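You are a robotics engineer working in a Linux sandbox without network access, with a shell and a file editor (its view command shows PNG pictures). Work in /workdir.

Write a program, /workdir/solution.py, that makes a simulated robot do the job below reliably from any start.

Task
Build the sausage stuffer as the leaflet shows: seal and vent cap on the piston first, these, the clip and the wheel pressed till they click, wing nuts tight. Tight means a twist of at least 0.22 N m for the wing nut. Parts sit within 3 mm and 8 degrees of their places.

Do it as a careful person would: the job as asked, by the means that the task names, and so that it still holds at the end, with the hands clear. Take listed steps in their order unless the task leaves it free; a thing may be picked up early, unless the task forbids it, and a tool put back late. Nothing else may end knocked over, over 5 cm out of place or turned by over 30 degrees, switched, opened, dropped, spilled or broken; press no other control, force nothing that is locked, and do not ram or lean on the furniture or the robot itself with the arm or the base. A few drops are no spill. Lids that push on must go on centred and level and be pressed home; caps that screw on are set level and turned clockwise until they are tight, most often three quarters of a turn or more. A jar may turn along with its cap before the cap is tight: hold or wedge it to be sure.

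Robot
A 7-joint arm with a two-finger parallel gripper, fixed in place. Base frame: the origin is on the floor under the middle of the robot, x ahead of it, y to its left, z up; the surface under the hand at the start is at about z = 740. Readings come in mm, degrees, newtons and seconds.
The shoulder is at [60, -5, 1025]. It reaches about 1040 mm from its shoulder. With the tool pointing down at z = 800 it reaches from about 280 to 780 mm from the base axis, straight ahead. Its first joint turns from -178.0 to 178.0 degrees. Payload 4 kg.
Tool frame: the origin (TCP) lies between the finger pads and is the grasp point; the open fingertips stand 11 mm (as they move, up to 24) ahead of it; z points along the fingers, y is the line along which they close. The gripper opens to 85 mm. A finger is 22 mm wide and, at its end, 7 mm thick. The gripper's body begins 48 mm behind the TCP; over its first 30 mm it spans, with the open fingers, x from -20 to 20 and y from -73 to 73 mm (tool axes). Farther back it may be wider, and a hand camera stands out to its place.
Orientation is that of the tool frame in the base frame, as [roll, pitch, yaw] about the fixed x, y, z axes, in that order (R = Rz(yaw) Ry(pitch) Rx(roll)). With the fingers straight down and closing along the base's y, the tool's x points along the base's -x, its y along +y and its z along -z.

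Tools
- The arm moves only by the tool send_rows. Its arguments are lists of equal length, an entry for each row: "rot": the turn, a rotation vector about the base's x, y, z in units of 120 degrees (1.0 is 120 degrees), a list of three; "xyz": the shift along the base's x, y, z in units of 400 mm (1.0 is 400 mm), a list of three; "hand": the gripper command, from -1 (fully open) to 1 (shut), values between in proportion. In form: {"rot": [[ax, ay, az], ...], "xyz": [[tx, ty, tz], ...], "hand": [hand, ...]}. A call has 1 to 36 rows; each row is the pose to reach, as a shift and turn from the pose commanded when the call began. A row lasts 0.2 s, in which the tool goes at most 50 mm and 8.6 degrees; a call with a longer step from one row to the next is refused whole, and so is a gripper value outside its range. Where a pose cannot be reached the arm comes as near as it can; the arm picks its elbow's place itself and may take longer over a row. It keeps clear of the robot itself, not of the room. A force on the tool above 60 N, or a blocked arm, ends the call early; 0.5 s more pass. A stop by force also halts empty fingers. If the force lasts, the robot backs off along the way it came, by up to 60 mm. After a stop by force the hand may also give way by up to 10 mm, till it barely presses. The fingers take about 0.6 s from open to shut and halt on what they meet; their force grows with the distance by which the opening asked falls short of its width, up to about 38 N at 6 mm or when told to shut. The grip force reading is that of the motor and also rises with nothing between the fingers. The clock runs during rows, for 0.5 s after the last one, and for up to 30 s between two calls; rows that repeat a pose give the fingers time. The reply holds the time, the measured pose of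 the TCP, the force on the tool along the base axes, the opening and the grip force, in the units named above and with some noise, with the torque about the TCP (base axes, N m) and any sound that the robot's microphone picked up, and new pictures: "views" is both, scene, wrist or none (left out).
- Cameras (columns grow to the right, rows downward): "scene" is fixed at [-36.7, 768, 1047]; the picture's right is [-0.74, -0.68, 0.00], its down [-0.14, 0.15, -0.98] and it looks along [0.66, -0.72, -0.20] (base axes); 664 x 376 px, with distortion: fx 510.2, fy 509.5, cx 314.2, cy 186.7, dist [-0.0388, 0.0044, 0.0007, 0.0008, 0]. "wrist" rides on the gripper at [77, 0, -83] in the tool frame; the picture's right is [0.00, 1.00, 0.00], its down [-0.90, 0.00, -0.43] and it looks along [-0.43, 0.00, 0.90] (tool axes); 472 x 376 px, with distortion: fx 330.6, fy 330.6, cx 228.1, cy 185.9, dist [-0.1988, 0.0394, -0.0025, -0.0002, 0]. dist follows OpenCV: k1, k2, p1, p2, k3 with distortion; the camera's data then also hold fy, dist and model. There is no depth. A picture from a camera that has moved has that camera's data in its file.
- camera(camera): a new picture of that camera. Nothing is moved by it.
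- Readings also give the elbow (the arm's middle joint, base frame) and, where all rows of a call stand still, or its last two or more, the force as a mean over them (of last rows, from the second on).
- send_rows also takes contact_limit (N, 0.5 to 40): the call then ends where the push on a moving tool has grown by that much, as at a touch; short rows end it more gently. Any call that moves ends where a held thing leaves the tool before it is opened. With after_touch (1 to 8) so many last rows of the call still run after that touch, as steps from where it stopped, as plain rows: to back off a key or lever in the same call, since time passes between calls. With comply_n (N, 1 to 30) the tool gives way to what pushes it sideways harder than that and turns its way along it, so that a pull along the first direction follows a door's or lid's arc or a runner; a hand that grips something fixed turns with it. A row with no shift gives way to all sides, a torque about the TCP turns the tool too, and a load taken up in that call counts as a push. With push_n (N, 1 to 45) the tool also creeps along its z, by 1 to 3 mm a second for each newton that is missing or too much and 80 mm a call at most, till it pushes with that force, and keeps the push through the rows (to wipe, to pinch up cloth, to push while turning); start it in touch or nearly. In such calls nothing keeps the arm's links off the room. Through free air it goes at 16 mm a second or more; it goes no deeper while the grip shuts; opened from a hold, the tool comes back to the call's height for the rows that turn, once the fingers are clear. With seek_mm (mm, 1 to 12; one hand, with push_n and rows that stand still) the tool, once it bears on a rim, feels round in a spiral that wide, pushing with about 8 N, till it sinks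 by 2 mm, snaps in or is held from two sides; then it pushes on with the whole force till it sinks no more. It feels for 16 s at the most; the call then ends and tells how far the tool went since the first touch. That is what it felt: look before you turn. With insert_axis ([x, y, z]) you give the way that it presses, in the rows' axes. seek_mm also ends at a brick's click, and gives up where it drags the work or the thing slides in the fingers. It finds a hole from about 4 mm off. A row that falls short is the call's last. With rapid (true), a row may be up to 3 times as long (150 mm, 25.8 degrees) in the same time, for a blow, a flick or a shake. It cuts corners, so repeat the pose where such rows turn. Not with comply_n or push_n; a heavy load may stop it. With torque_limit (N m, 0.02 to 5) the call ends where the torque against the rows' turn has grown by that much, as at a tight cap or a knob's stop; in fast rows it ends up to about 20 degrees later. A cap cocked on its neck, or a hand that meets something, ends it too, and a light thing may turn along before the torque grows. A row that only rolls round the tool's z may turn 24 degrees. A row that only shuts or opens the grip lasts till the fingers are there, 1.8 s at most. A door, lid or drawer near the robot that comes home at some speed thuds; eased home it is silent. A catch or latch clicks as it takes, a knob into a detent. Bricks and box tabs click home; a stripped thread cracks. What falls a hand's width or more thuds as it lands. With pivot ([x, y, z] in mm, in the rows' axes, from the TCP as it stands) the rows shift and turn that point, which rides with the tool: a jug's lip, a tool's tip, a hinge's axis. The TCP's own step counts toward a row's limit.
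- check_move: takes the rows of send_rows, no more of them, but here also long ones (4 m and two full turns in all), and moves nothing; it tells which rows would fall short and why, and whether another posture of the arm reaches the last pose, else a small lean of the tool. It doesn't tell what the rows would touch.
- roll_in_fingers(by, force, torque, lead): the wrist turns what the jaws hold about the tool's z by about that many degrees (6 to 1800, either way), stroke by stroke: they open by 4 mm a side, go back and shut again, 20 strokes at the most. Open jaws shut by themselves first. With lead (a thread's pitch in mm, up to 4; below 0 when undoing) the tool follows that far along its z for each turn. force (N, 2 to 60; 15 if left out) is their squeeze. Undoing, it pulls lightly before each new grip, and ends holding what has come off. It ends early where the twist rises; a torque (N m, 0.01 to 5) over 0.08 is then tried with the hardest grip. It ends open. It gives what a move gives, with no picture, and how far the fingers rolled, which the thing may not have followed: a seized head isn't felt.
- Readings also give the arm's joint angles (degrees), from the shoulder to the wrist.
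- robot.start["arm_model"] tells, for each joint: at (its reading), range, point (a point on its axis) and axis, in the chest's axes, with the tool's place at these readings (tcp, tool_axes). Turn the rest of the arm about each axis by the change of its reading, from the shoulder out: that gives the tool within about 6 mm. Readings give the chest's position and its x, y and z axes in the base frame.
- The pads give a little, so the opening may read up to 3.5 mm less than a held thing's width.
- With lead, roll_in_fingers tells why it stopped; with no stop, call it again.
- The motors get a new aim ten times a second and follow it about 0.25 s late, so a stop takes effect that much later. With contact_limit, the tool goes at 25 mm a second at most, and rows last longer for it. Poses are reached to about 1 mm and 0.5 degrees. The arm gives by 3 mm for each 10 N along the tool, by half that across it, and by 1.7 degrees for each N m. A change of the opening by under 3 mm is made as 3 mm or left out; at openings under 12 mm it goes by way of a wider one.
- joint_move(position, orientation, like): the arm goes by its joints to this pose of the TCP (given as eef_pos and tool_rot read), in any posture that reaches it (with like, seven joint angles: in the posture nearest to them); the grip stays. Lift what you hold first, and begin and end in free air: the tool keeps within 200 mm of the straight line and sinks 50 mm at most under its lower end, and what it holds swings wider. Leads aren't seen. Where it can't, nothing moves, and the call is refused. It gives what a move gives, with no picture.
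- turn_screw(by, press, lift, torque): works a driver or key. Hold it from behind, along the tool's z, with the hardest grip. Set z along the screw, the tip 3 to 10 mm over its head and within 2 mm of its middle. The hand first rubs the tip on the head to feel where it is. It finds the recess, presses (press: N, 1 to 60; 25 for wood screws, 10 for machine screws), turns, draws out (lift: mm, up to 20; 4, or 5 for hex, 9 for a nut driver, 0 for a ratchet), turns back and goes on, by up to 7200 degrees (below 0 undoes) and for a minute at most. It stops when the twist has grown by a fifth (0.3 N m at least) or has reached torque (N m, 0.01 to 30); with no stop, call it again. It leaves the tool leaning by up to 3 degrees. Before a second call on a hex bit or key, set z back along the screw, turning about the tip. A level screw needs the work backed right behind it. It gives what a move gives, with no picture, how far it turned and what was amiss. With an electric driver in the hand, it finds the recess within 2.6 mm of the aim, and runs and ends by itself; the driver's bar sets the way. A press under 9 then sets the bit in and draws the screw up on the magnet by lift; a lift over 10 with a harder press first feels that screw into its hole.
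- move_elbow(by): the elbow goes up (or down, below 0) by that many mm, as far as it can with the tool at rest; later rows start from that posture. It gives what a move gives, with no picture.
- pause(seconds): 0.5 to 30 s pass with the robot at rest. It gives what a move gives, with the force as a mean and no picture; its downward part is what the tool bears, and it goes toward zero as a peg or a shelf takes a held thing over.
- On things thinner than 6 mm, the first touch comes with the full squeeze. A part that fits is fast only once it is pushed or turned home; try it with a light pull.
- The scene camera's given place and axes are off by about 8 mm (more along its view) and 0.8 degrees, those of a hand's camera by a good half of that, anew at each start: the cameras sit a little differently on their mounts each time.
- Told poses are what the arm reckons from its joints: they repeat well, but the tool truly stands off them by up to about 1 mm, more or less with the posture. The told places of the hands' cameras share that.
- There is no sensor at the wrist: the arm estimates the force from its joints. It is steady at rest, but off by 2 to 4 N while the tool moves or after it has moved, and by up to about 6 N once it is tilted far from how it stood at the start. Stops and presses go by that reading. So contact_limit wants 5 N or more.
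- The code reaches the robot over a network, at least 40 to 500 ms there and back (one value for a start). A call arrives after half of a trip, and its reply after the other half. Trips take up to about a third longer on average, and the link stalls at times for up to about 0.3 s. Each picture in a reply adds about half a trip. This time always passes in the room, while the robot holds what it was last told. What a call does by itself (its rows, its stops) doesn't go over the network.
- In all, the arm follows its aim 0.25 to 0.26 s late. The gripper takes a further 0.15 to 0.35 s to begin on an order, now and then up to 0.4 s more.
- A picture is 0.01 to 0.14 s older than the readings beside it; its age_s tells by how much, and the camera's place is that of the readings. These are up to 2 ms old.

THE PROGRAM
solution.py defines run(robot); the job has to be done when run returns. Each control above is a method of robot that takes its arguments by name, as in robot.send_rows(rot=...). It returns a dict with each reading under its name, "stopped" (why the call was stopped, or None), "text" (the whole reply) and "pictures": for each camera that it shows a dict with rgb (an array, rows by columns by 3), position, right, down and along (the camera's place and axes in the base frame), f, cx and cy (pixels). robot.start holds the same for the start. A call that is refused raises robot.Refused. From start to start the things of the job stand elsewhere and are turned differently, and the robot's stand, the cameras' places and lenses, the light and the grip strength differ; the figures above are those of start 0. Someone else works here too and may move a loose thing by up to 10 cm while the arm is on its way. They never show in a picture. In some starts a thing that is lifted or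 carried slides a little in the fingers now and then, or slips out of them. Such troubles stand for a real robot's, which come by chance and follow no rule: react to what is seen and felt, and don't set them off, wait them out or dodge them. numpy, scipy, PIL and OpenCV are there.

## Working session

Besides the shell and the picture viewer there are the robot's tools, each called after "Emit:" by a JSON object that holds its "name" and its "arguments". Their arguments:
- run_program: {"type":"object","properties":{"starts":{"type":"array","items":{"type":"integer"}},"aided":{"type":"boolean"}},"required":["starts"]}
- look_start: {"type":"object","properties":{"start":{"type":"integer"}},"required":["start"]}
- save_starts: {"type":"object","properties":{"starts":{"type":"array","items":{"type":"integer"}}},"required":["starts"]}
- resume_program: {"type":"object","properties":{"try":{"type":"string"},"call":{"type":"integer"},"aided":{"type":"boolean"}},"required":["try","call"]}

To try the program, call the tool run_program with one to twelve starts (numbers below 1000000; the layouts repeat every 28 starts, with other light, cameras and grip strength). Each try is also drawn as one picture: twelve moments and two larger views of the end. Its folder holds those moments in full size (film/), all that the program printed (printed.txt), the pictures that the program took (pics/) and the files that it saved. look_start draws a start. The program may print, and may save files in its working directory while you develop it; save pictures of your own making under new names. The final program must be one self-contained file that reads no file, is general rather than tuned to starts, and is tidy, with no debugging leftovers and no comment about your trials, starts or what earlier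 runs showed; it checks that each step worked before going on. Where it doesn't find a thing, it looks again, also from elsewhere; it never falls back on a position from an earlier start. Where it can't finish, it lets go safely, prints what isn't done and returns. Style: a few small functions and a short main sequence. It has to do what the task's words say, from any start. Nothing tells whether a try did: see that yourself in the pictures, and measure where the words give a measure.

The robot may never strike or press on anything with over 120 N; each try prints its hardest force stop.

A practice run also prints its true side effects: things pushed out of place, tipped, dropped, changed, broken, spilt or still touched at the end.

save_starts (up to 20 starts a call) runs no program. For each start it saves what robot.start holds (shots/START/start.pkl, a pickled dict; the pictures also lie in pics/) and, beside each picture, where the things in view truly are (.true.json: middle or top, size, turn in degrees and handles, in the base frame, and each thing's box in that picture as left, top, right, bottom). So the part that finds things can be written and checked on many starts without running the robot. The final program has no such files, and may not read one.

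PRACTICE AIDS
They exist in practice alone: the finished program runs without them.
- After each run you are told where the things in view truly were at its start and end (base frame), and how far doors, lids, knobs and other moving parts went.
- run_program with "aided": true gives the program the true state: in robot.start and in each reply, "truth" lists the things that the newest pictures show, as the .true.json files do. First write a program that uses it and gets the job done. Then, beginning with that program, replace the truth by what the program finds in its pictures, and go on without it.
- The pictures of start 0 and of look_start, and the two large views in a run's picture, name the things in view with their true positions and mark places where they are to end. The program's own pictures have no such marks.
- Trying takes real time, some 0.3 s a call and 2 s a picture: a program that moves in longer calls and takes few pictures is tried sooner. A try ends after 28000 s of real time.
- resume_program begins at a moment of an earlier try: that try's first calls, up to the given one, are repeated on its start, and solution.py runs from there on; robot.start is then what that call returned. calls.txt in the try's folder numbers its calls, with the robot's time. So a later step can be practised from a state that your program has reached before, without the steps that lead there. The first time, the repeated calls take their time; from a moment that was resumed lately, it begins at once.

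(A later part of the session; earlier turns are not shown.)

Emit:
{"name": "run_program", "arguments": {"starts": [170,171,172,173,174,175,176,177,178,179,180,181], "aided": false}}

```text
start 170: the program ran to its end; ended at 1767 s after 787 calls; force stops 0; side effects: none; picture: runs/087_start170/film.png
truly, at the start (base frame, mm): stuffer stand middle [570.0, 229.0, 824.0], turned -89.0 degrees; stuffer barrel middle [622.0, 481.0, 797.0], turned -168.0 degrees; stuffing nozzle middle [434.0, 298.0, 751.0], turned -60.0 degrees; stuffer piston middle [665.0, -61.0, 822.0], turned -70.0 degrees; stuffer crosshead middle [477.0, 75.0, 751.0], turned 160.0 degrees; nozzle clip middle [345.0, 500.0, 748.0], turned 170.0 degrees; piston seal middle [463.0, 414.0, 745.0], turned 154.0 degrees; vent cap middle [352.0, 52.0, 746.0], turned 95.0 degrees; wing nut middle [395.0, -58.0, 750.0], turned 76.0 degrees; wing nut middle [341.0, 221.0, 750.0], turned -134.0 degrees; hand wheel middle [550.0, -95.0, 752.0], turned 28.0 degrees; yellow sprouting tier middle [431.0, -205.0, 761.0], turned 61.0 degrees; orange sprouting tier middle [606.0, -229.0, 761.0], turned 11.0 degrees; siphon cap middle [453.0, -343.0, 751.0], turned -89.0 degrees
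truly, at the end (base frame, mm): stuffer stand middle [571.0, 229.0, 824.0], turned -89.0 degrees; stuffer barrel middle [574.0, 228.0, 811.0], turned -90.0 degrees; stuffing nozzle middle [493.0, 228.0, 771.0], turned -89.0 degrees; stuffer piston middle [580.0, 228.0, 841.0], turned -89.0 degrees; stuffer crosshead middle [580.0, 228.0, 893.0], turned -90.0 degrees; nozzle clip middle [524.0, 228.0, 788.0], turned 90.0 degrees; piston seal middle [580.0, 228.0, 773.0], turned 98.0 degrees; vent cap middle [580.0, 208.0, 787.0], turned -94.0 degrees; wing nut middle [580.0, 167.0, 906.0], turned -135.0 degrees; wing nut middle [579.0, 291.0, 906.0], turned -82.0 degrees; hand wheel middle [580.0, 228.0, 924.0], turned 149.0 degrees; leaflet middle [818.0, 232.0, 873.0], turned -89.0 degrees
The sausage stuffer is built.

start 171: the program ran to its end; ended at 1553 s after 771 calls; force stops 0; side effects: none; picture: runs/087_start171/film.png
truly, at the start (base frame, mm): stuffer stand middle [606.0, 264.0, 824.0], turned -89.0 degrees; stuffer barrel middle [588.0, 437.0, 797.0], turned -29.0 degrees; stuffing nozzle middle [459.0, 368.0, 751.0], turned -95.0 degrees; stuffer piston middle [658.0, 76.0, 822.0], turned -151.0 degrees; stuffer crosshead middle [503.0, 89.0, 751.0], turned 54.0 degrees; nozzle clip middle [673.0, 508.0, 748.0], turned -167.0 degrees; piston seal middle [411.0, 469.0, 745.0], turned -8.0 degrees; vent cap middle [386.0, -56.0, 746.0], turned 164.0 degrees; wing nut middle [378.0, 223.0, 750.0], turned -104.0 degrees; wing nut middle [412.0, 167.0, 750.0], turned 107.0 degrees; hand wheel middle [531.0, -10.0, 752.0], turned 39.0 degrees
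truly, at the end (base frame, mm): stuffer stand middle [606.0, 264.0, 824.0], turned -89.0 degrees; stuffer barrel middle [609.0, 264.0, 811.0], turned -89.0 degrees; stuffing nozzle middle [527.0, 262.0, 771.0], turned -89.0 degrees; stuffer piston middle [614.0, 264.0, 841.0], turned -88.0 degrees; stuffer crosshead middle [615.0, 264.0, 893.0], turned 91.0 degrees; nozzle clip middle [559.0, 264.0, 788.0], turned -89.0 degrees; piston seal middle [614.0, 264.0, 773.0], turned 24.0 degrees; vent cap middle [615.0, 244.0, 787.0], turned -89.0 degrees; wing nut middle [614.0, 326.0, 906.0], turned 87.0 degrees; wing nut middle [616.0, 202.0, 906.0], turned -167.0 degrees; hand wheel middle [614.0, 264.0, 924.0], turned 8.0 degrees; leaflet middle [853.0, 268.0, 873.0], turned -89.0 degrees
The sausage stuffer is built.

start 172: the program ran to its end; ended at 1672 s after 835 calls; force stops 0; side effects: none; picture: runs/087_start172/film.png
truly, at the start (base frame, mm): stuffer stand middle [537.0, 257.0, 824.0], turned -85.0 degrees; stuffer barrel middle [559.0, 513.0, 797.0], turned -140.0 degrees; stuffing nozzle middle [395.0, 337.0, 751.0], turned -87.0 degrees; stuffer piston middle [469.0, 30.0, 822.0], turned 25.0 degrees; stuffer crosshead middle [371.0, 70.0, 751.0], turned -119.0 degrees; nozzle clip middle [363.0, 397.0, 748.0], turned 48.0 degrees; piston seal middle [481.0, 440.0, 745.0], turned 13.0 degrees; vent cap middle [630.0, 78.0, 746.0], turned -150.0 degrees; wing nut middle [312.0, 507.0, 750.0], turned 105.0 degrees; wing nut middle [303.0, 237.0, 750.0], turned 54.0 degrees; hand wheel middle [320.0, -68.0, 752.0], turned 98.0 degrees; leaflet middle [783.0, 268.0, 873.0], turned -89.0 degrees
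truly, at the end (base frame, mm): stuffer stand middle [537.0, 257.0, 824.0], turned -85.0 degrees; stuffer barrel middle [541.0, 257.0, 811.0], turned -86.0 degrees; stuffing nozzle middle [459.0, 251.0, 771.0], turned -85.0 degrees; stuffer piston middle [546.0, 257.0, 841.0], turned -84.0 degrees; stuffer crosshead middle [546.0, 257.0, 893.0], turned 95.0 degrees; nozzle clip middle [491.0, 253.0, 788.0], turned -86.0 degrees; piston seal middle [546.0, 257.0, 773.0], turned -162.0 degrees; vent cap middle [548.0, 237.0, 787.0], turned -98.0 degrees; wing nut middle [541.0, 320.0, 906.0], turned 99.0 degrees; wing nut middle [551.0, 196.0, 906.0], turned 12.0 degrees; hand wheel middle [546.0, 257.0, 924.0], turned -98.0 degrees; leaflet middle [783.0, 268.0, 873.0], turned -89.0 degrees
The sausage stuffer is built.

start 173: the program ran to its end; ended at 1668 s after 808 calls; force stops 0; side effects: none; picture: runs/087_start173/film.png
truly, at the start (base frame, mm): stuffer stand middle [642.0, 224.0, 824.0], turned -64.0 degrees; stuffer barrel middle [673.0, 435.0, 797.0], turned -150.0 degrees; stuffing nozzle middle [521.0, 303.0, 751.0], turned -57.0 degrees; stuffer piston middle [569.0, 49.0, 822.0], turned 44.0 degrees; stuffer crosshead middle [485.0, 107.0, 751.0], turned 30.0 degrees; nozzle clip middle [440.0, 414.0, 748.0], turned -132.0 degrees; piston seal middle [531.0, 453.0, 745.0], turned 34.0 degrees; vent cap middle [451.0, -5.0, 746.0], turned -66.0 degrees; wing nut middle [486.0, 398.0, 750.0], turned 131.0 degrees; wing nut middle [445.0, 225.0, 750.0], turned 84.0 degrees; hand wheel middle [661.0, -24.0, 752.0], turned 133.0 degrees
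truly, at the end (base frame, mm): stuffer stand middle [642.0, 224.0, 824.0], turned -64.0 degrees; stuffer barrel middle [645.0, 225.0, 811.0], turned -64.0 degrees; stuffing nozzle middle [571.0, 191.0, 771.0], turned -64.0 degrees; stuffer piston middle [650.0, 227.0, 841.0], turned -63.0 degrees; stuffer crosshead middle [650.0, 228.0, 893.0], turned 116.0 degrees; nozzle clip middle [600.0, 204.0, 788.0], turned -65.0 degrees; piston seal middle [650.0, 227.0, 773.0], turned -61.0 degrees; vent cap middle [658.0, 210.0, 787.0], turned -53.0 degrees; wing nut middle [623.0, 284.0, 906.0], turned 2.0 degrees; wing nut middle [677.0, 172.0, 906.0], turned 42.0 degrees; hand wheel middle [650.0, 227.0, 924.0], turned 66.0 degrees; leaflet middle [889.0, 233.0, 873.0], turned -89.0 degrees
Trying to fit the nozzle: the nozzle has shifted in the fingers.
The sausage stuffer is built.

start 174: the program ran to its end; ended at 2327 s after 1045 calls; force stops 0; side effects: none; picture: runs/087_start174/film.png
truly, at the start (base frame, mm): stuffer stand middle [598.0, 317.0, 824.0], turned -117.0 degrees; stuffer barrel middle [643.0, 524.0, 797.0], turned -48.0 degrees; stuffing nozzle middle [445.0, 473.0, 751.0], turned -71.0 degrees; stuffer piston middle [654.0, 154.0, 822.0], turned -134.0 degrees; stuffer crosshead middle [536.0, 122.0, 751.0], turned -77.0 degrees; nozzle clip middle [420.0, 588.0, 748.0], turned -108.0 degrees; piston seal middle [561.0, 614.0, 745.0], turned -19.0 degrees; vent cap middle [419.0, 216.0, 746.0], turned -156.0 degrees; wing nut middle [484.0, 547.0, 750.0], turned 9.0 degrees; wing nut middle [583.0, 14.0, 750.0], turned -166.0 degrees; hand wheel middle [403.0, 292.0, 752.0], turned -169.0 degrees
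truly, at the end (base frame, mm): stuffer stand middle [579.0, 308.0, 824.0], turned -115.0 degrees; stuffer barrel middle [582.0, 307.0, 811.0], turned -118.0 degrees; stuffing nozzle middle [508.0, 341.0, 771.0], turned -116.0 degrees; stuffer piston middle [586.0, 304.0, 841.0], turned -117.0 degrees; stuffer crosshead middle [587.0, 304.0, 893.0], turned -115.0 degrees; nozzle clip middle [537.0, 328.0, 788.0], turned -115.0 degrees; piston seal middle [586.0, 304.0, 773.0], turned -16.0 degrees; vent cap middle [578.0, 287.0, 787.0], turned -121.0 degrees; wing nut middle [560.0, 248.0, 906.0], turned -77.0 degrees; wing nut middle [614.0, 360.0, 906.0], turned 106.0 degrees; hand wheel middle [586.0, 304.0, 924.0], turned -127.0 degrees; leaflet middle [853.0, 339.0, 873.0], turned -89.0 degrees
Trying to fit the seal: it slipped out of the fingers.
Trying to fit the vent cap: the vent cap has shifted in the fingers.
Trying to fit the barrel: it slipped out of the fingers.
The sausage stuffer is built.

start 175: the program ran to its end; ended at 1659 s after 815 calls; force stops 0; side effects: none; picture: runs/087_start175/film.png
truly, at the start (base frame, mm): stuffer stand middle [686.0, 176.0, 824.0], turned -108.0 degrees; stuffer barrel middle [731.0, 443.0, 797.0], turned 159.0 degrees; stuffing nozzle middle [497.0, 232.0, 751.0], turned -69.0 degrees; stuffer piston middle [502.0, 87.0, 822.0], turned 70.0 degrees; stuffer crosshead middle [501.0, -39.0, 751.0], turned -132.0 degrees; nozzle clip middle [526.0, 328.0, 748.0], turned 46.0 degrees; piston seal middle [609.0, 378.0, 745.0], turned -111.0 degrees; vent cap middle [427.0, 149.0, 746.0], turned 17.0 degrees; wing nut middle [512.0, 464.0, 750.0], turned 91.0 degrees; wing nut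 middle [601.0, -72.0, 750.0], turned -73.0 degrees; hand wheel middle [643.0, -126.0, 752.0], turned -54.0 degrees
truly, at the end (base frame, mm): stuffer stand middle [656.0, 169.0, 824.0], turned -107.0 degrees; stuffer barrel middle [659.0, 167.0, 811.0], turned -107.0 degrees; stuffing nozzle middle [581.0, 192.0, 771.0], turned -107.0 degrees; stuffer piston middle [664.0, 165.0, 841.0], turned -108.0 degrees; stuffer crosshead middle [664.0, 166.0, 893.0], turned -107.0 degrees; nozzle clip middle [611.0, 182.0, 788.0], turned 73.0 degrees; piston seal middle [664.0, 165.0, 773.0], turned 6.0 degrees; vent cap middle [658.0, 147.0, 787.0], turned -81.0 degrees; wing nut middle [682.0, 226.0, 906.0], turned 93.0 degrees; wing nut middle [646.0, 107.0, 906.0], turned 5.0 degrees; hand wheel middle [664.0, 165.0, 924.0], turned -84.0 degrees; leaflet middle [924.0, 197.0, 873.0], turned -89.0 degrees
The sausage stuffer is built.

start 176: the program ran to its end; ended at 1719 s after 808 calls; force stops 0; side effects: none; picture: runs/087_start176/film.png
truly, at the start (base frame, mm): stuffer stand middle [577.0, 356.0, 824.0], turned -100.0 degrees; stuffer barrel middle [566.0, 596.0, 797.0], turned 3.0 degrees; stuffing nozzle middle [426.0, 408.0, 751.0], turned -65.0 degrees; stuffer piston middle [415.0, 105.0, 822.0], turned 55.0 degrees; stuffer crosshead middle [660.0, 160.0, 751.0], turned 144.0 degrees; nozzle clip middle [394.0, 502.0, 748.0], turned -42.0 degrees; piston seal middle [408.0, 260.0, 745.0], turned -86.0 degrees; vent cap middle [336.0, 62.0, 746.0], turned -162.0 degrees; wing nut middle [369.0, 357.0, 750.0], turned -83.0 degrees; wing nut middle [483.0, 187.0, 750.0], turned 43.0 degrees; hand wheel middle [564.0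, 123.0, 752.0], turned -141.0 degrees
truly, at the end (base frame, mm): stuffer stand middle [562.0, 346.0, 824.0], turned -98.0 degrees; stuffer barrel middle [566.0, 345.0, 811.0], turned -98.0 degrees; stuffing nozzle middle [485.0, 358.0, 771.0], turned -98.0 degrees; stuffer piston middle [570.0, 344.0, 841.0], turned -98.0 degrees; stuffer crosshead middle [571.0, 344.0, 893.0], turned -99.0 degrees; nozzle clip middle [516.0, 353.0, 788.0], turned -99.0 degrees; piston seal middle [570.0, 344.0, 773.0], turned 43.0 degrees; vent cap middle [568.0, 325.0, 787.0], turned -71.0 degrees; wing nut middle [580.0, 406.0, 906.0], turned -76.0 degrees; wing nut middle [562.0, 283.0, 906.0], turned 107.0 degrees; hand wheel middle [570.0, 344.0, 924.0], turned -88.0 degrees; leaflet middle [818.0, 374.0, 873.0], turned -89.0 degrees
The sausage stuffer is built.

start 177: the program ran to its end; ended at 1753 s after 936 calls; force stops 0; side effects: none; picture: runs/087_start177/film.png
truly, at the start (base frame, mm): stuffer stand middle [641.0, 300.0, 824.0], turned -89.0 degrees; stuffer barrel middle [736.0, 547.0, 797.0], turned -129.0 degrees; stuffing nozzle middle [542.0, 444.0, 751.0], turned -89.0 degrees; stuffer piston middle [566.0, 83.0, 822.0], turned -48.0 degrees; stuffer crosshead middle [481.0, 142.0, 751.0], turned -114.0 degrees; nozzle clip middle [451.0, 481.0, 748.0], turned 114.0 degrees; piston seal middle [491.0, 564.0, 745.0], turned 92.0 degrees; vent cap middle [770.0, 71.0, 746.0], turned 143.0 degrees; wing nut middle [455.0, 258.0, 750.0], turned 47.0 degrees; wing nut middle [398.0, 178.0, 750.0], turned -14.0 degrees; hand wheel middle [638.0, 31.0, 752.0], turned 48.0 degrees
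truly, at the end (base frame, mm): stuffer stand middle [614.0, 288.0, 824.0], turned -87.0 degrees; stuffer barrel middle [618.0, 288.0, 811.0], turned -90.0 degrees; stuffing nozzle middle [536.0, 285.0, 771.0], turned -87.0 degrees; stuffer piston middle [623.0, 289.0, 841.0], turned -90.0 degrees; stuffer crosshead middle [624.0, 289.0, 893.0], turned -87.0 degrees; nozzle clip middle [567.0, 286.0, 788.0], turned 93.0 degrees; piston seal middle [623.0, 289.0, 773.0], turned -29.0 degrees; vent cap middle [623.0, 269.0, 787.0], turned -176.0 degrees; wing nut middle [626.0, 227.0, 906.0], turned 14.0 degrees; wing nut middle [620.0, 351.0, 906.0], turned 12.0 degrees; hand wheel middle [623.0, 289.0, 924.0], turned 170.0 degrees; leaflet middle [889.0, 303.0, 873.0], turned -89.0 degrees
Trying to fit the vent cap: the vent cap is not where it was.
Trying to fit the clip: it slipped out of the fingers.
The sausage stuffer is built.

start 178: the program ran to its end; ended at 1400 s after 756 calls; force stops 0; side effects: none; picture: runs/087_start178/film.png
truly, at the start (base frame, mm): stuffer stand middle [657.0, 251.0, 824.0], turned -84.0 degrees; stuffer barrel middle [710.0, 470.0, 797.0], turned -72.0 degrees; stuffing nozzle middle [484.0, 321.0, 751.0], turned -79.0 degrees; stuffer piston middle [714.0, 71.0, 822.0], turned -134.0 degrees; stuffer crosshead middle [548.0, 16.0, 751.0], turned -141.0 degrees; nozzle clip middle [432.0, 258.0, 748.0], turned -86.0 degrees; piston seal middle [575.0, 512.0, 745.0], turned -41.0 degrees; vent cap middle [443.0, 390.0, 746.0], turned 145.0 degrees; wing nut middle [507.0, 206.0, 750.0], turned 122.0 degrees; wing nut middle [567.0, 405.0, 750.0], turned 36.0 degrees; hand wheel middle [777.0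, -6.0, 752.0], turned 95.0 degrees; yellow sprouting tier middle [537.0, -169.0, 761.0], turned 61.0 degrees; orange sprouting tier middle [712.0, -193.0, 761.0], turned 11.0 degrees; siphon cap middle [559.0, -307.0, 751.0], turned -89.0 degrees; wooden lid knob middle [489.0, -323.0, 754.0], turned -89.0 degrees; siphon cap middle [560.0, -367.0, 751.0], turned -89.0 degrees
truly, at the end (base frame, mm): stuffer stand middle [634.0, 241.0, 824.0], turned -84.0 degrees; stuffer barrel middle [637.0, 241.0, 811.0], turned -83.0 degrees; stuffing nozzle middle [556.0, 233.0, 771.0], turned -84.0 degrees; stuffer piston middle [643.0, 241.0, 841.0], turned -83.0 degrees; stuffer crosshead middle [642.0, 241.0, 893.0], turned -84.0 degrees; nozzle clip middle [588.0, 236.0, 788.0], turned -85.0 degrees; piston seal middle [643.0, 241.0, 773.0], turned -16.0 degrees; vent cap middle [645.0, 221.0, 787.0], turned -111.0 degrees; wing nut middle [650.0, 180.0, 906.0], turned 12.0 degrees; wing nut middle [637.0, 303.0, 906.0], turned 17.0 degrees; hand wheel middle [643.0, 241.0, 924.0], turned 119.0 degrees; leaflet middle [924.0, 268.0, 873.0], turned -89.0 degrees
The sausage stuffer is built.

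start 179: the program ran to its end; ended at 5178 s after 2424 calls; force stops 0; side effects: none; picture: runs/087_start179/film.png
truly, at the start (base frame, mm): stuffer stand middle [601.0, 199.0, 824.0], turned -107.0 degrees; stuffer barrel middle [636.0, 439.0, 797.0], turned 137.0 degrees; stuffing nozzle middle [436.0, 134.0, 751.0], turned -91.0 degrees; stuffer piston middle [654.0, 31.0, 822.0], turned -140.0 degrees; stuffer crosshead middle [488.0, -21.0, 751.0], turned -122.0 degrees; nozzle clip middle [525.0, 381.0, 748.0], turned 175.0 degrees; piston seal middle [458.0, 315.0, 745.0], turned -53.0 degrees; vent cap middle [381.0, -147.0, 746.0], turned 116.0 degrees; wing nut middle [383.0, 397.0, 750.0], turned 135.0 degrees; wing nut middle [378.0, 21.0, 750.0], turned 113.0 degrees; hand wheel middle [753.0, -82.0, 752.0], turned 52.0 degrees; yellow sprouting tier middle [466.0, -240.0, 761.0], turned 61.0 degrees
truly, at the end (base frame, mm): stuffer stand middle [600.0, 200.0, 824.0], turned -107.0 degrees; stuffer barrel middle [608.0, 198.0, 815.0], turned -146.0 degrees; stuffing nozzle middle [526.0, 223.0, 771.0], turned -107.0 degrees; stuffer piston middle [642.0, 34.0, 822.0], turned -132.0 degrees; stuffer crosshead middle [488.0, -21.0, 751.0], turned -122.0 degrees; nozzle clip middle [556.0, 214.0, 788.0], turned 73.0 degrees; piston seal middle [642.0, 34.0, 754.0], turned -21.0 degrees; vent cap middle [629.0, 19.0, 768.0], turned 178.0 degrees; wing nut middle [383.0, 397.0, 750.0], turned 135.0 degrees; wing nut middle [378.0, 21.0, 750.0], turned 113.0 degrees; hand wheel middle [753.0, -82.0, 752.0], turned 52.0 degrees; leaflet middle [854.0, 197.0, 873.0], turned -89.0 degrees; orange sprouting tier middle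 [641.0, -264.0, 761.0], turned 11.0 degrees; yellow sprouting tier middle [466.0, -240.0, 761.0], turned 61.0 degrees
Trying to fit the piston: it does not go in.
Trying to fit the piston: it does not go in.
Trying to fit the piston: it does not go in.
Trying to fit the piston: it does not go in.
Trying to fit the piston: it does not go in.
Trying to fit the piston: it does not go in.
Trying to fit the piston: it does not go in.
Trying to fit the piston: it does not go in.
Trying to fit the piston: it does not go in.
Trying to fit the piston: it does not go in.
Trying to fit the piston: it does not go in.
Trying to fit the piston: it does not go in.
Not done: fit the piston, fit the crosshead, fit the wing nut, fit the wing nut, fit the wheel.

start 180: the program ran to its end; ended at 1544 s after 793 calls; force stops 0; side effects: none; picture: runs/087_start180/film.png
truly, at the start (base frame, mm): stuffer stand middle [633.0, 305.0, 824.0], turned -68.0 degrees; stuffer barrel middle [684.0, 497.0, 797.0], turned -61.0 degrees; stuffing nozzle middle [508.0, 422.0, 751.0], turned -55.0 degrees; stuffer piston middle [706.0, 114.0, 822.0], turned -130.0 degrees; stuffer crosshead middle [509.0, 96.0, 751.0], turned 15.0 degrees; nozzle clip middle [432.0, 466.0, 748.0], turned -43.0 degrees; piston seal middle [548.0, 571.0, 745.0], turned -1.0 degrees; vent cap middle [422.0, 18.0, 746.0], turned -128.0 degrees; wing nut middle [486.0, 483.0, 750.0], turned -141.0 degrees; wing nut middle [419.0, 201.0, 750.0], turned 85.0 degrees; hand wheel middle [613.0, 2.0, 752.0], turned 7.0 degrees
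truly, at the end (base frame, mm): stuffer stand middle [610.0, 293.0, 824.0], turned -67.0 degrees; stuffer barrel middle [613.0, 294.0, 811.0], turned -68.0 degrees; stuffing nozzle middle [538.0, 263.0, 771.0], turned -67.0 degrees; stuffer piston middle [618.0, 296.0, 841.0], turned -67.0 degrees; stuffer crosshead middle [618.0, 296.0, 893.0], turned 113.0 degrees; nozzle clip middle [567.0, 275.0, 788.0], turned -67.0 degrees; piston seal middle [618.0, 296.0, 773.0], turned 29.0 degrees; vent cap middle [625.0, 278.0, 787.0], turned -97.0 degrees; wing nut middle [594.0, 354.0, 906.0], turned -88.0 degrees; wing nut middle [642.0, 240.0, 906.0], turned -89.0 degrees; hand wheel middle [618.0, 296.0, 924.0], turned -21.0 degrees; leaflet middle [889.0, 304.0, 873.0], turned -89.0 degrees
Trying to fit the vent cap: there was no room to press it.
The sausage stuffer is built.

start 181: the program ran to its end; ended at 1757 s after 927 calls; force stops 0; side effects: none; picture: runs/087_start181/film.png
truly, at the start (base frame, mm): stuffer stand middle [677.0, 335.0, 824.0], turned -89.0 degrees; stuffer barrel middle [475.0, 519.0, 797.0], turned 113.0 degrees; stuffing nozzle middle [574.0, 465.0, 751.0], turned -85.0 degrees; stuffer piston middle [623.0, 49.0, 822.0], turned 27.0 degrees; stuffer crosshead middle [563.0, 187.0, 751.0], turned 176.0 degrees; nozzle clip middle [492.0, 409.0, 748.0], turned -102.0 degrees; piston seal middle [632.0, 588.0, 745.0], turned -40.0 degrees; vent cap middle [454.0, 285.0, 746.0], turned -75.0 degrees; wing nut middle [497.0, 319.0, 750.0], turned 117.0 degrees; wing nut middle [505.0, 84.0, 750.0], turned -17.0 degrees; hand wheel middle [719.0, 119.0, 752.0], turned -30.0 degrees
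truly, at the end (base frame, mm): stuffer stand middle [606.0, 298.0, 824.0], turned -87.0 degrees; stuffer barrel middle [609.0, 298.0, 811.0], turned -87.0 degrees; stuffing nozzle middle [528.0, 294.0, 771.0], turned -87.0 degrees; stuffer piston middle [614.0, 299.0, 841.0], turned -87.0 degrees; stuffer crosshead middle [615.0, 299.0, 893.0], turned -87.0 degrees; nozzle clip middle [559.0, 295.0, 788.0], turned -87.0 degrees; piston seal middle [614.0, 298.0, 773.0], turned 123.0 degrees; vent cap middle [615.0, 279.0, 787.0], turned -58.0 degrees; wing nut middle [618.0, 236.0, 906.0], turned 102.0 degrees; wing nut middle [612.0, 360.0, 906.0], turned 106.0 degrees; hand wheel middle [614.0, 299.0, 924.0], turned -35.0 degrees; leaflet middle [924.0, 339.0, 873.0], turned -89.0 degrees
Trying to fit the wing nut: it slipped out of the fingers.
The sausage stuffer is built.
```

```bash
cd /workdir; md5sum solution.py old/solution_086.py; ls runs/087_start179 | head; ls runs/087_start179/pics | wc -l; cat dev/off.py; cat src/c_parts.py
```

```text
1eb52d47a3fb24a8f97e8b5e4bbe5880  solution.py
1eb52d47a3fb24a8f97e8b5e4bbe5880  old/solution_086.py
calls.txt
film
film.png
pics
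printed.txt
solution.py
446
# offline replay of the pictures of a run without a log
from lib import *
import glob,os,json,warnings; warnings.filterwarnings('ignore')
M0=np.eye(4); M0[:3]=np.transpose([(0,1,0),(-.903,0,-.43),(-.43,0,.903),(77,0,-83)])
def numbers(run): return sorted(int(os.path.basename(f).split('_')[0]) for f in glob.glob('/workdir/runs/%s/pics/*wrist.png'%run))[1:]
def load(run,n,mount=np.eye(4),gap=85):
    f='/workdir/runs/%s/pics/%03d_wrist'%(run,n); p=json.load(open(f+'.json')); p['rgb']=cv2.imread(f+'.png')[:,:,::-1].copy()
    s=Shot(p,np.eye(4),gap); s=Shot(p,s.camera@inv(M0),gap); s.camera=s.camera@mount; s.n=n; return s
class Replay(Scene):
    def __init__(self,run): Scene.__init__(self,None); self.run,self.queue=run,numbers(run)
    def goto(self,n): self.queue=[k for k in numbers(self.run) if k>=n]
    def shoot(self): return load(self.run,self.queue.pop(0),self.mount)
    def look(self,*a): return self.shoot()
    def sweep(self,o): return [self.shoot() for _ in FAN]
def begun(run):
    sc=Replay(run); f='/workdir/tmp/begun_%s.pkl'%run
    if not os.path.exists(f):
        sc.begin(0); pickle.dump((sc.mount,sc.table,sc.clutter,{KIT.index(p):T for p,T in sc.poses.items()}),open(f,'wb'))
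    sc.mount,sc.table,sc.clutter,P=pickle.load(open(f,'rb')); sc.poses={KIT[k]:T for k,T in P.items()}
    return sc
# ---------------------------------------------------------------- the kit

@dataclass(eq=False)
class Grip:
    pose: np.ndarray                     # of the tool, in the part's frame
    width: float
    cost: float
    play: float = 0                      # how much narrower the part may get between the pads, by turning or giving way
    soft: bool = False                   # whether it gives way so far that the gap tells nothing


def grips(width, spot, depth, yaws, tilts, rest=np.eye(4)):
    """Grips on a resting part whose pads reach down to the spot (turned by the yaw) and bear on depth mm above it."""
    pad = grid(np.arange(-11, 12), [0], fingertip(width) - np.arange(38)).reshape(-1, 3)
    found = []
    for yaw, tilt in product(yaws, tilts):
        points = put(hand(0, tilt), pad)
        low = points[:, 2].min()
        x, y, _ = points[points[:, 2] < low + depth].mean(0)
        pose = inv(rest) @ spin(yaw) @ frame(np.subtract(spot, (x, y, low))) @ hand(0, tilt)
        found.append(Grip(pose, width, abs(tilt - tilts[0]) / 40))
    return found


@dataclass(eq=False)
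class Part:
    name: str
    mesh: Mesh
    colour: tuple
    grips: list                          # grips that can seat it
    spares: list = ()                    # further grips, good for moving it on the table
    tamps: list = ()                     # for a part that clicks: ways to press on it with the fingertips
    rest: np.ndarray = field(default_factory=frame)      # its pose when it lies at the table's origin
    marks: list = ()                     # details that tell which way a round part faces
    ways: list = (0,)                    # the turns about the vertical in which it can go on its seat
    host: 'Part' = None
    seat: np.ndarray = None              # its place in the host's frame
    hovers: tuple = ()                   # the heights above its seat at which it is lined up
    jam: float = 0                       # if it stops higher above its seat than this, it has not gone in
    short: float = 0                     # how far above its seat the fingers have to let go of it
    feels: bool = False                  # whether the grip on it is firm enough to feel for the seat
    push: float = 0                      # the force with which the grip presses it home


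# Colours are ranges of redness, blueness, brightness and (for some) purpleness, as logarithms relative to the table's.
GREEN = (-0.08, 0.08), (-0.09, 0.08), (-1.3, 0.6)
RED = (0.25, 3), (-0.2, 0.5), (-3, 0.6)
ORANGE = (0.35, 1.2), (-1.5, -0.2), (-1.3, 0.5)
BLUE = (-1, 0.05), (0.25, 1.2), (-1.5, 0.5)
WHITE = (0, 0.27), (0.03, 0.27), (0, 1.5), (0.1, 1)
BLACK = (0.04, 0.3), (0.04, 0.3), (-2.5, 0)
STEEL = (0, 0.27), (0.04, 0.27), (-1.5, 1.5), (0.1, 1)
GLASS = (0.04, 0.17), (0.04, 0.17), (-0.7, 0.3)
GREYS = WHITE, BLACK, STEEL, GLASS

ROUND = range(0, 360, 15)
LEANING = 0, 20, 40
CAP_REST, NOZZLE_REST = frame((8, 0, 6.3), (0, -90, 0)), frame((0, 0, 15.7), (8, 0, 0))
WING = (7, 2), (13.4, 5.1), (17.9, 14.8), (16.4, 18.9), (10.9, 18.5), (7, 10.7)
STUB = tube(0, 2.8, 19.1, 27, at=(19.4, 0))[:4]
THIMBLE = lathe([(0, 10), (3.2, 10), (3.2, 0), (5.8, 0), (6.4, 13.4), (5.8, 14.7), (4.3, 15.6), (0, 16)])
OUTLET = turned(tube(7, 10.7, 39, 49.7), (90, 0, 0), (0, 0, 18))

STAND = Part(
    'stand', Mesh(box(-84.1, 84.1, -69.7, 51.1, 2.3, 13.1, 13), tube(40, 44.2, 13.1, 23, sides=40, arc=(-71, 251)),
                  box(-10.1, 10.1, -69.7, -56.2, 13.1, 22.3),
                  *(solid for s in (1, -1) for solid in (
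                      box(s * 16.8, s * 21.9, -63.5, -47.6, 13.1, 49.3), box(s * 12.8, s * 16.8, -50.3, -47.6, 13.1, 44.3),
                      box(s * 10.4, s * 16.8, -63.5, -56.2, 13.1, 44.3),
                      lathe([(0, 13.1), (7, 13.1), (7, 141.6), (3.8, 141.6), (3.8, 169), (0, 169)], (s * 62, 0))))),
    RED, grips(44, (-55.5, 0, 22), 26, [90], (25, 35, 15, 45)))
PISTON = Part(
    'piston', Mesh(lathe([(0, 0), (35.3, 0), (35.3, 8.4), (27.9, 8.4), (27.9, 19.1), (0, 19.1)], sides=48), STUB,
                   lathe([(0, 19.1), (5.8, 19.1), (5.8, 152.3), (4.1, 152.3), (4.1, 164), (0, 164)])),
    WHITE, grips(11.6, (0, 0, 124), 28, ROUND, (15, 0, 30, 45)),
    marks=[Mesh(STUB), Mesh(turned(THIMBLE, (0, 0, 0), (19.4, 0, 21)))],
    host=STAND, seat=frame((0, 0, 19)), hovers=(122,), jam=12, feels=True, push=15)
SEAL = Part(
    'seal', Mesh(tube(29.9, 35.3, 0, 9.5, sides=48)),
    ORANGE, [grip for y in (32.5, -32.5) for grip in grips(5.4, (0, y, 3), 6.5, ROUND, [50])],
    spares=grips(5.4, (0, 32.5, 2), 7.5, ROUND, LEANING)
    + [replace(grip, cost=2) for y in (32.5, -32.5) for grip in grips(5.4, (0, y, 5), 4.5, ROUND, (30, 45, 60))],
    tamps=grips(59, (0, 0, 9.5), 1, range(0, 360, 10), (56, 62)), ways=ROUND,
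    host=PISTON, seat=frame((0, 0, 9)), hovers=(170, 25), jam=14, short=8.5)
CAP = Part(
    'vent cap', Mesh(THIMBLE),
    BLUE, grips(12.6, (-4, 0, 1.2), 8, [0], [55], CAP_REST) + grips(12.6, (4.5, 0, 1.2), 8, [180], [-42], CAP_REST),
    spares=grips(12.6, (0, 0, 1.5), 9, (0, 180), LEANING, CAP_REST) + grips(16, (0, 0, 1.5), 9, (90, 270), LEANING, CAP_REST),
    tamps=grips(0, (-2.5, 0, 16), 1, (165, 180, 195), (60, 65)), rest=CAP_REST, ways=range(-30, 31, 15),
    host=PISTON, seat=frame((19.4, 0, 20)), hovers=(24, 13), jam=5.8, short=4)
BARREL = Part(
    'barrel', Mesh(lathe([(0, 0), (38.8, 0), (38.8, 115), (35.8, 115), (35.8, 5), (0, 5)], sides=48), OUTLET, clear=True),
    GLASS, grips(78, (0, 0, 87), 28, ROUND, (0, 15, 30, 45)), marks=[Mesh(OUTLET)],
    host=STAND, seat=frame((0, 0, 14)), hovers=(50,), jam=4, feels=True, push=8)
NOZZLE = Part(
    'nozzle', Mesh(turned(box(-15.7, 15.7, -15.5, 15.5, -1.9, 1.9), (90, 0, 0)),
                   turned(lathe([(0, 1.9), (9.6, 1.9), (6.7, 70), (0, 70)]), (90, 0, 0))),
    WHITE, grips(17.6, (-29, 0, 3), 14, [90], (25, 35, 45), NOZZLE_REST),
    spares=grips(17.6, (-29, 0, 3), 14, [90], (10, -10), NOZZLE_REST) + grips(17.6, (29, 0, 3), 14, [270], LEANING, NOZZLE_REST),
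    rest=NOZZLE_REST, host=STAND, seat=frame((0, -53.7, 31.5)), hovers=(46, 37), jam=8, push=8)
CLIP = Part(
    'clip', Mesh(box(-25.5, 25.5, -7.8, 7.8, 12, 16.2), *(box(s * 23, s * 25.5, -7.8, 7.8, 0, 12) for s in (1, -1))),
    BLACK, grips(51.5, (0, 0, 2), 14, (90, 270), (35, 45)),
    spares=grips(15.6, (0, 0, 3), 13, (0, 180), LEANING) + grips(51.5, (0, 0, 2), 14, (90, 270), (0, 15)),
    tamps=grips(0, (0, 0, 16.2), 1, (90, 270), (35, 45)), ways=(0, 180),
    host=STAND, seat=frame((0, -55.5, 39)), hovers=(25,), jam=6.5, feels=True, push=33)
CROSSHEAD = Part(
    'crosshead', Mesh(box(-76, 76, -13.8, 13.8, 0, 14, 9), tube(7.2, 12.9, 14, 22),
                      *(tube(4.5, 4.51, 14, 14.01, at=(x, 0), sides=16) for x in (62, -62))),
    RED, grips(27.6, (0, 0, 3), 11, (0, 180), (0, 15, 30)), spares=grips(27.6, (0, 0, 3), 11, (0, 180), [45]), ways=(0, 180),
    host=STAND, seat=frame((0, 0, 142)), hovers=(52,), jam=7, feels=True, push=8)
NUTS = [Part(
    'wing nut', Mesh(lathe([(4, 0), (8.3, 0), (6.8, 10.7), (4, 10.7), (4, 0)]),
                     *(turned(prism(WING, -1.6, 1.6), (90, 0, yaw)) for yaw in (0, 180))),
    STEEL, grips(15.2, (0, 0, 2), 9, (0, 180), [0]),
    spares=grips(15.2, (0, 0, 2), 9, (0, 180), (20, 40)) + grips(35.8, (0, 0, 4), 14, (90, 270), LEANING), ways=ROUND,
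    host=STAND, seat=frame((x, 0, 156)), hovers=(26,), jam=10.5, feels=True, push=4) for x in (62, -62)]
WHEEL = Part(
    'wheel', Mesh(lathe([(4.8, 12), (4.8, 0), (11, 0), (11, 12)]),
                  lathe([(0, 12), (29.6, 12.5), (29.6, 21.5), (26, 24), (0, 25)], sides=10)),
    BLACK, grips(57.5, (0, 0, 10), 12, range(0, 360, 36), (0, 15, 30)),
    spares=grips(57.5, (0, 0, 10), 12, range(0, 360, 36), [45]),
    tamps=grips(0, (0, 0, 25), 1, ROUND, (0, 15, 30)), ways=ROUND[::2],
    host=STAND, seat=frame((0, 0, 171)), hovers=(24,), jam=6.5, feels=True, push=28)
KIT = [STAND, SEAL, CAP, BARREL, NOZZLE, CLIP, PISTON, CROSSHEAD, *NUTS, WHEEL]


def clears(grip, part):
    """Tells whether the hand's body keeps off the part in that grip."""
    x, _, z = put(inv(grip.pose), part.mesh.surface(3)).T
    return not ((z < -42) & (abs(x) < 26) | (z < -74) & (abs(x - 18) < 86)).any()


def pinches(part, pose):
    """Makeshift grips on the part as it happens to lie: across its middle, wherever the pads bear opposite each other."""
    rest = frame(-put(pose, part.mesh.surface(1.5)).mean(0)) @ pose
    found = []
    for yaw, share in product(ROUND, (0.1, 0.5)):
        points = put(spin(-yaw) @ rest, part.mesh.surface(1.5))
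        low, top = points[:, 2].min(), points[:, 2].max()
        low = max(low + share * (top - low), top - 50)
        if not len(points := points[(abs(points[:, 0]) < 11) & (points[:, 2] > low + 1.5)]):
            continue
        left, right = (points[s * points[:, 1] > (s * points[:, 1]).max() - 1] for s in (1, -1))
        width = np.ptp(points[:, 1])
        skew = norm(np.maximum(0, np.maximum(left.min(0) - right.max(0), right.min(0) - left.max(0)))[::2]) / width
        if width < (20 if part is SEAL else 79) and skew < 0.3:
            level = grips(width, (0, left[:, 1].max() - width / 2, low), 14, [yaw], LEANING, rest)
            found += [Grip(grip.pose @ frame(rpy=(roll, 0, 0)), width, grip.cost + share + 10 * skew, max(0, width - 7))
                      for roll in (0, 12, -12) for grip in level]
    return [grip for grip in found if clears(grip, part)]


class Fall:
    """Another way in which a part can lie. Turning it by that angle about y is a step back to its usual rest.
    Twins are the turns about its own axis that leave it lying just the same."""

    def __init__(self, part, rpy, turn, width, x, z, depth, rolls=(0,), twins=(0,), leans=None, **feel):
        def laid(angle):
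            pose = frame(rpy=(0, angle, 0)) @ frame(rpy=rpy)
            points = put(pose, part.mesh.corners)
            return frame(-points.min(0) - np.ptp(points, axis=0) * (0.5, 0.5, 0)) @ pose

        def leaning(forward, backward):
            return (grips(width, (x, 0, z), depth, [0], forward, self.rest)
                    + grips(width, (-x, 0, z), depth, [180], backward, self.rest))
        self.part, self.rest, self.onto, self.twins = part, laid(0), laid(turn), twins
        self.turns = [replace(grip, **feel) for grip in leaning(*leans or ([max(turn / 2, turn - 45)], [-min(turn / 2, 45)]))]
        self.holds = [Grip(spin(roll) @ grip.pose, width, grip.cost, **feel) for roll in rolls
                      for grip in leaning(*[(0, 15, -15, 30, -30, 45, -45)] * 2) if clears(grip, part)]


FLIP = Fall(SEAL, (0, 180, 0), 112, 70.6, 0, 2.5, 7, twins=ROUND, leans=([60], [-45]), play=20, soft=True)
FALLS = [FLIP,
         Fall(SEAL, (0, -90, 0), 70, 70.6, 0, 28, 14, (0, 25, -25), play=20, soft=True),
         Fall(CAP, (0, 0, 180), 60, 12.6, -3, 1.5, 11, twins=ROUND),
         Fall(BARREL, (0, -90, 0), 90, 78, -40, 28, 15, (0, 20, -20)),
         Fall(BARREL, (0, 180, 145), 90, 78, -5, 87, 28),
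         Fall(NOZZLE, (-90, 0, 90), 98, 17, -7.5, 20, 12),
         Fall(CLIP, (-90, 0, 90), 90, 51.5, -9.5, 1.5, 14),
         Fall(CLIP, (180, 0, 90), 90, 51.5, -9.5, 1.5, 14, twins=(0, 180)),
         Fall(PISTON, (0, -101.5, 0), 101.5, 11.6, 10, 12, 15, (0, 20, -20)),
         Fall(CROSSHEAD, (-90, 0, 90), 60, 25.8, -18.5, 2.5, 11),
         Fall(CROSSHEAD, (0, 180, 0), 105, 27.6, 0, 8, 13, twins=(0, 180)),
         *(Fall(nut, (-98, s * 14, 90 - s * 2), 64, 35.5, -3.5, 0.3, 8, leans=([], [-4]), play=21)
           for nut in NUTS for s in (1, -1)),
         *(Fall(nut, (-121, 0, 90), 82, 35.8, -7, 0.3, 5, leans=([], [-22]), play=21) for nut in NUTS),
         Fall(WHEEL, (0, -37, 0), 37, 57.5, 0, 11, 18),
         Fall(WHEEL, (0, 180, 0), 105, 57.5, 0, 1.5, 11, twins=range(0, 360, 36))]


def rests(part):
    """The part's pose at the table's origin after each of its falls, and after none."""
    return {None: part.rest} | {fall: fall.rest for fall in FALLS if fall.part is part}


def ends(part, pose):
    """The pose, and the same with the part turned end for end."""
    return pose, pose @ frame((0, 0, part.mesh.corners[:, 2].max()), (180, 0, 0))


@cache
def joined(part, fitted):
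    """The part's mesh with those of the fitted parts that sit on it."""
    riders = [put(rider.seat, solid) for rider in fitted if rider.host is part for solid in joined(rider, fitted).solids]
    return Mesh(*part.mesh.solids, *riders) if riders else part.mesh
```

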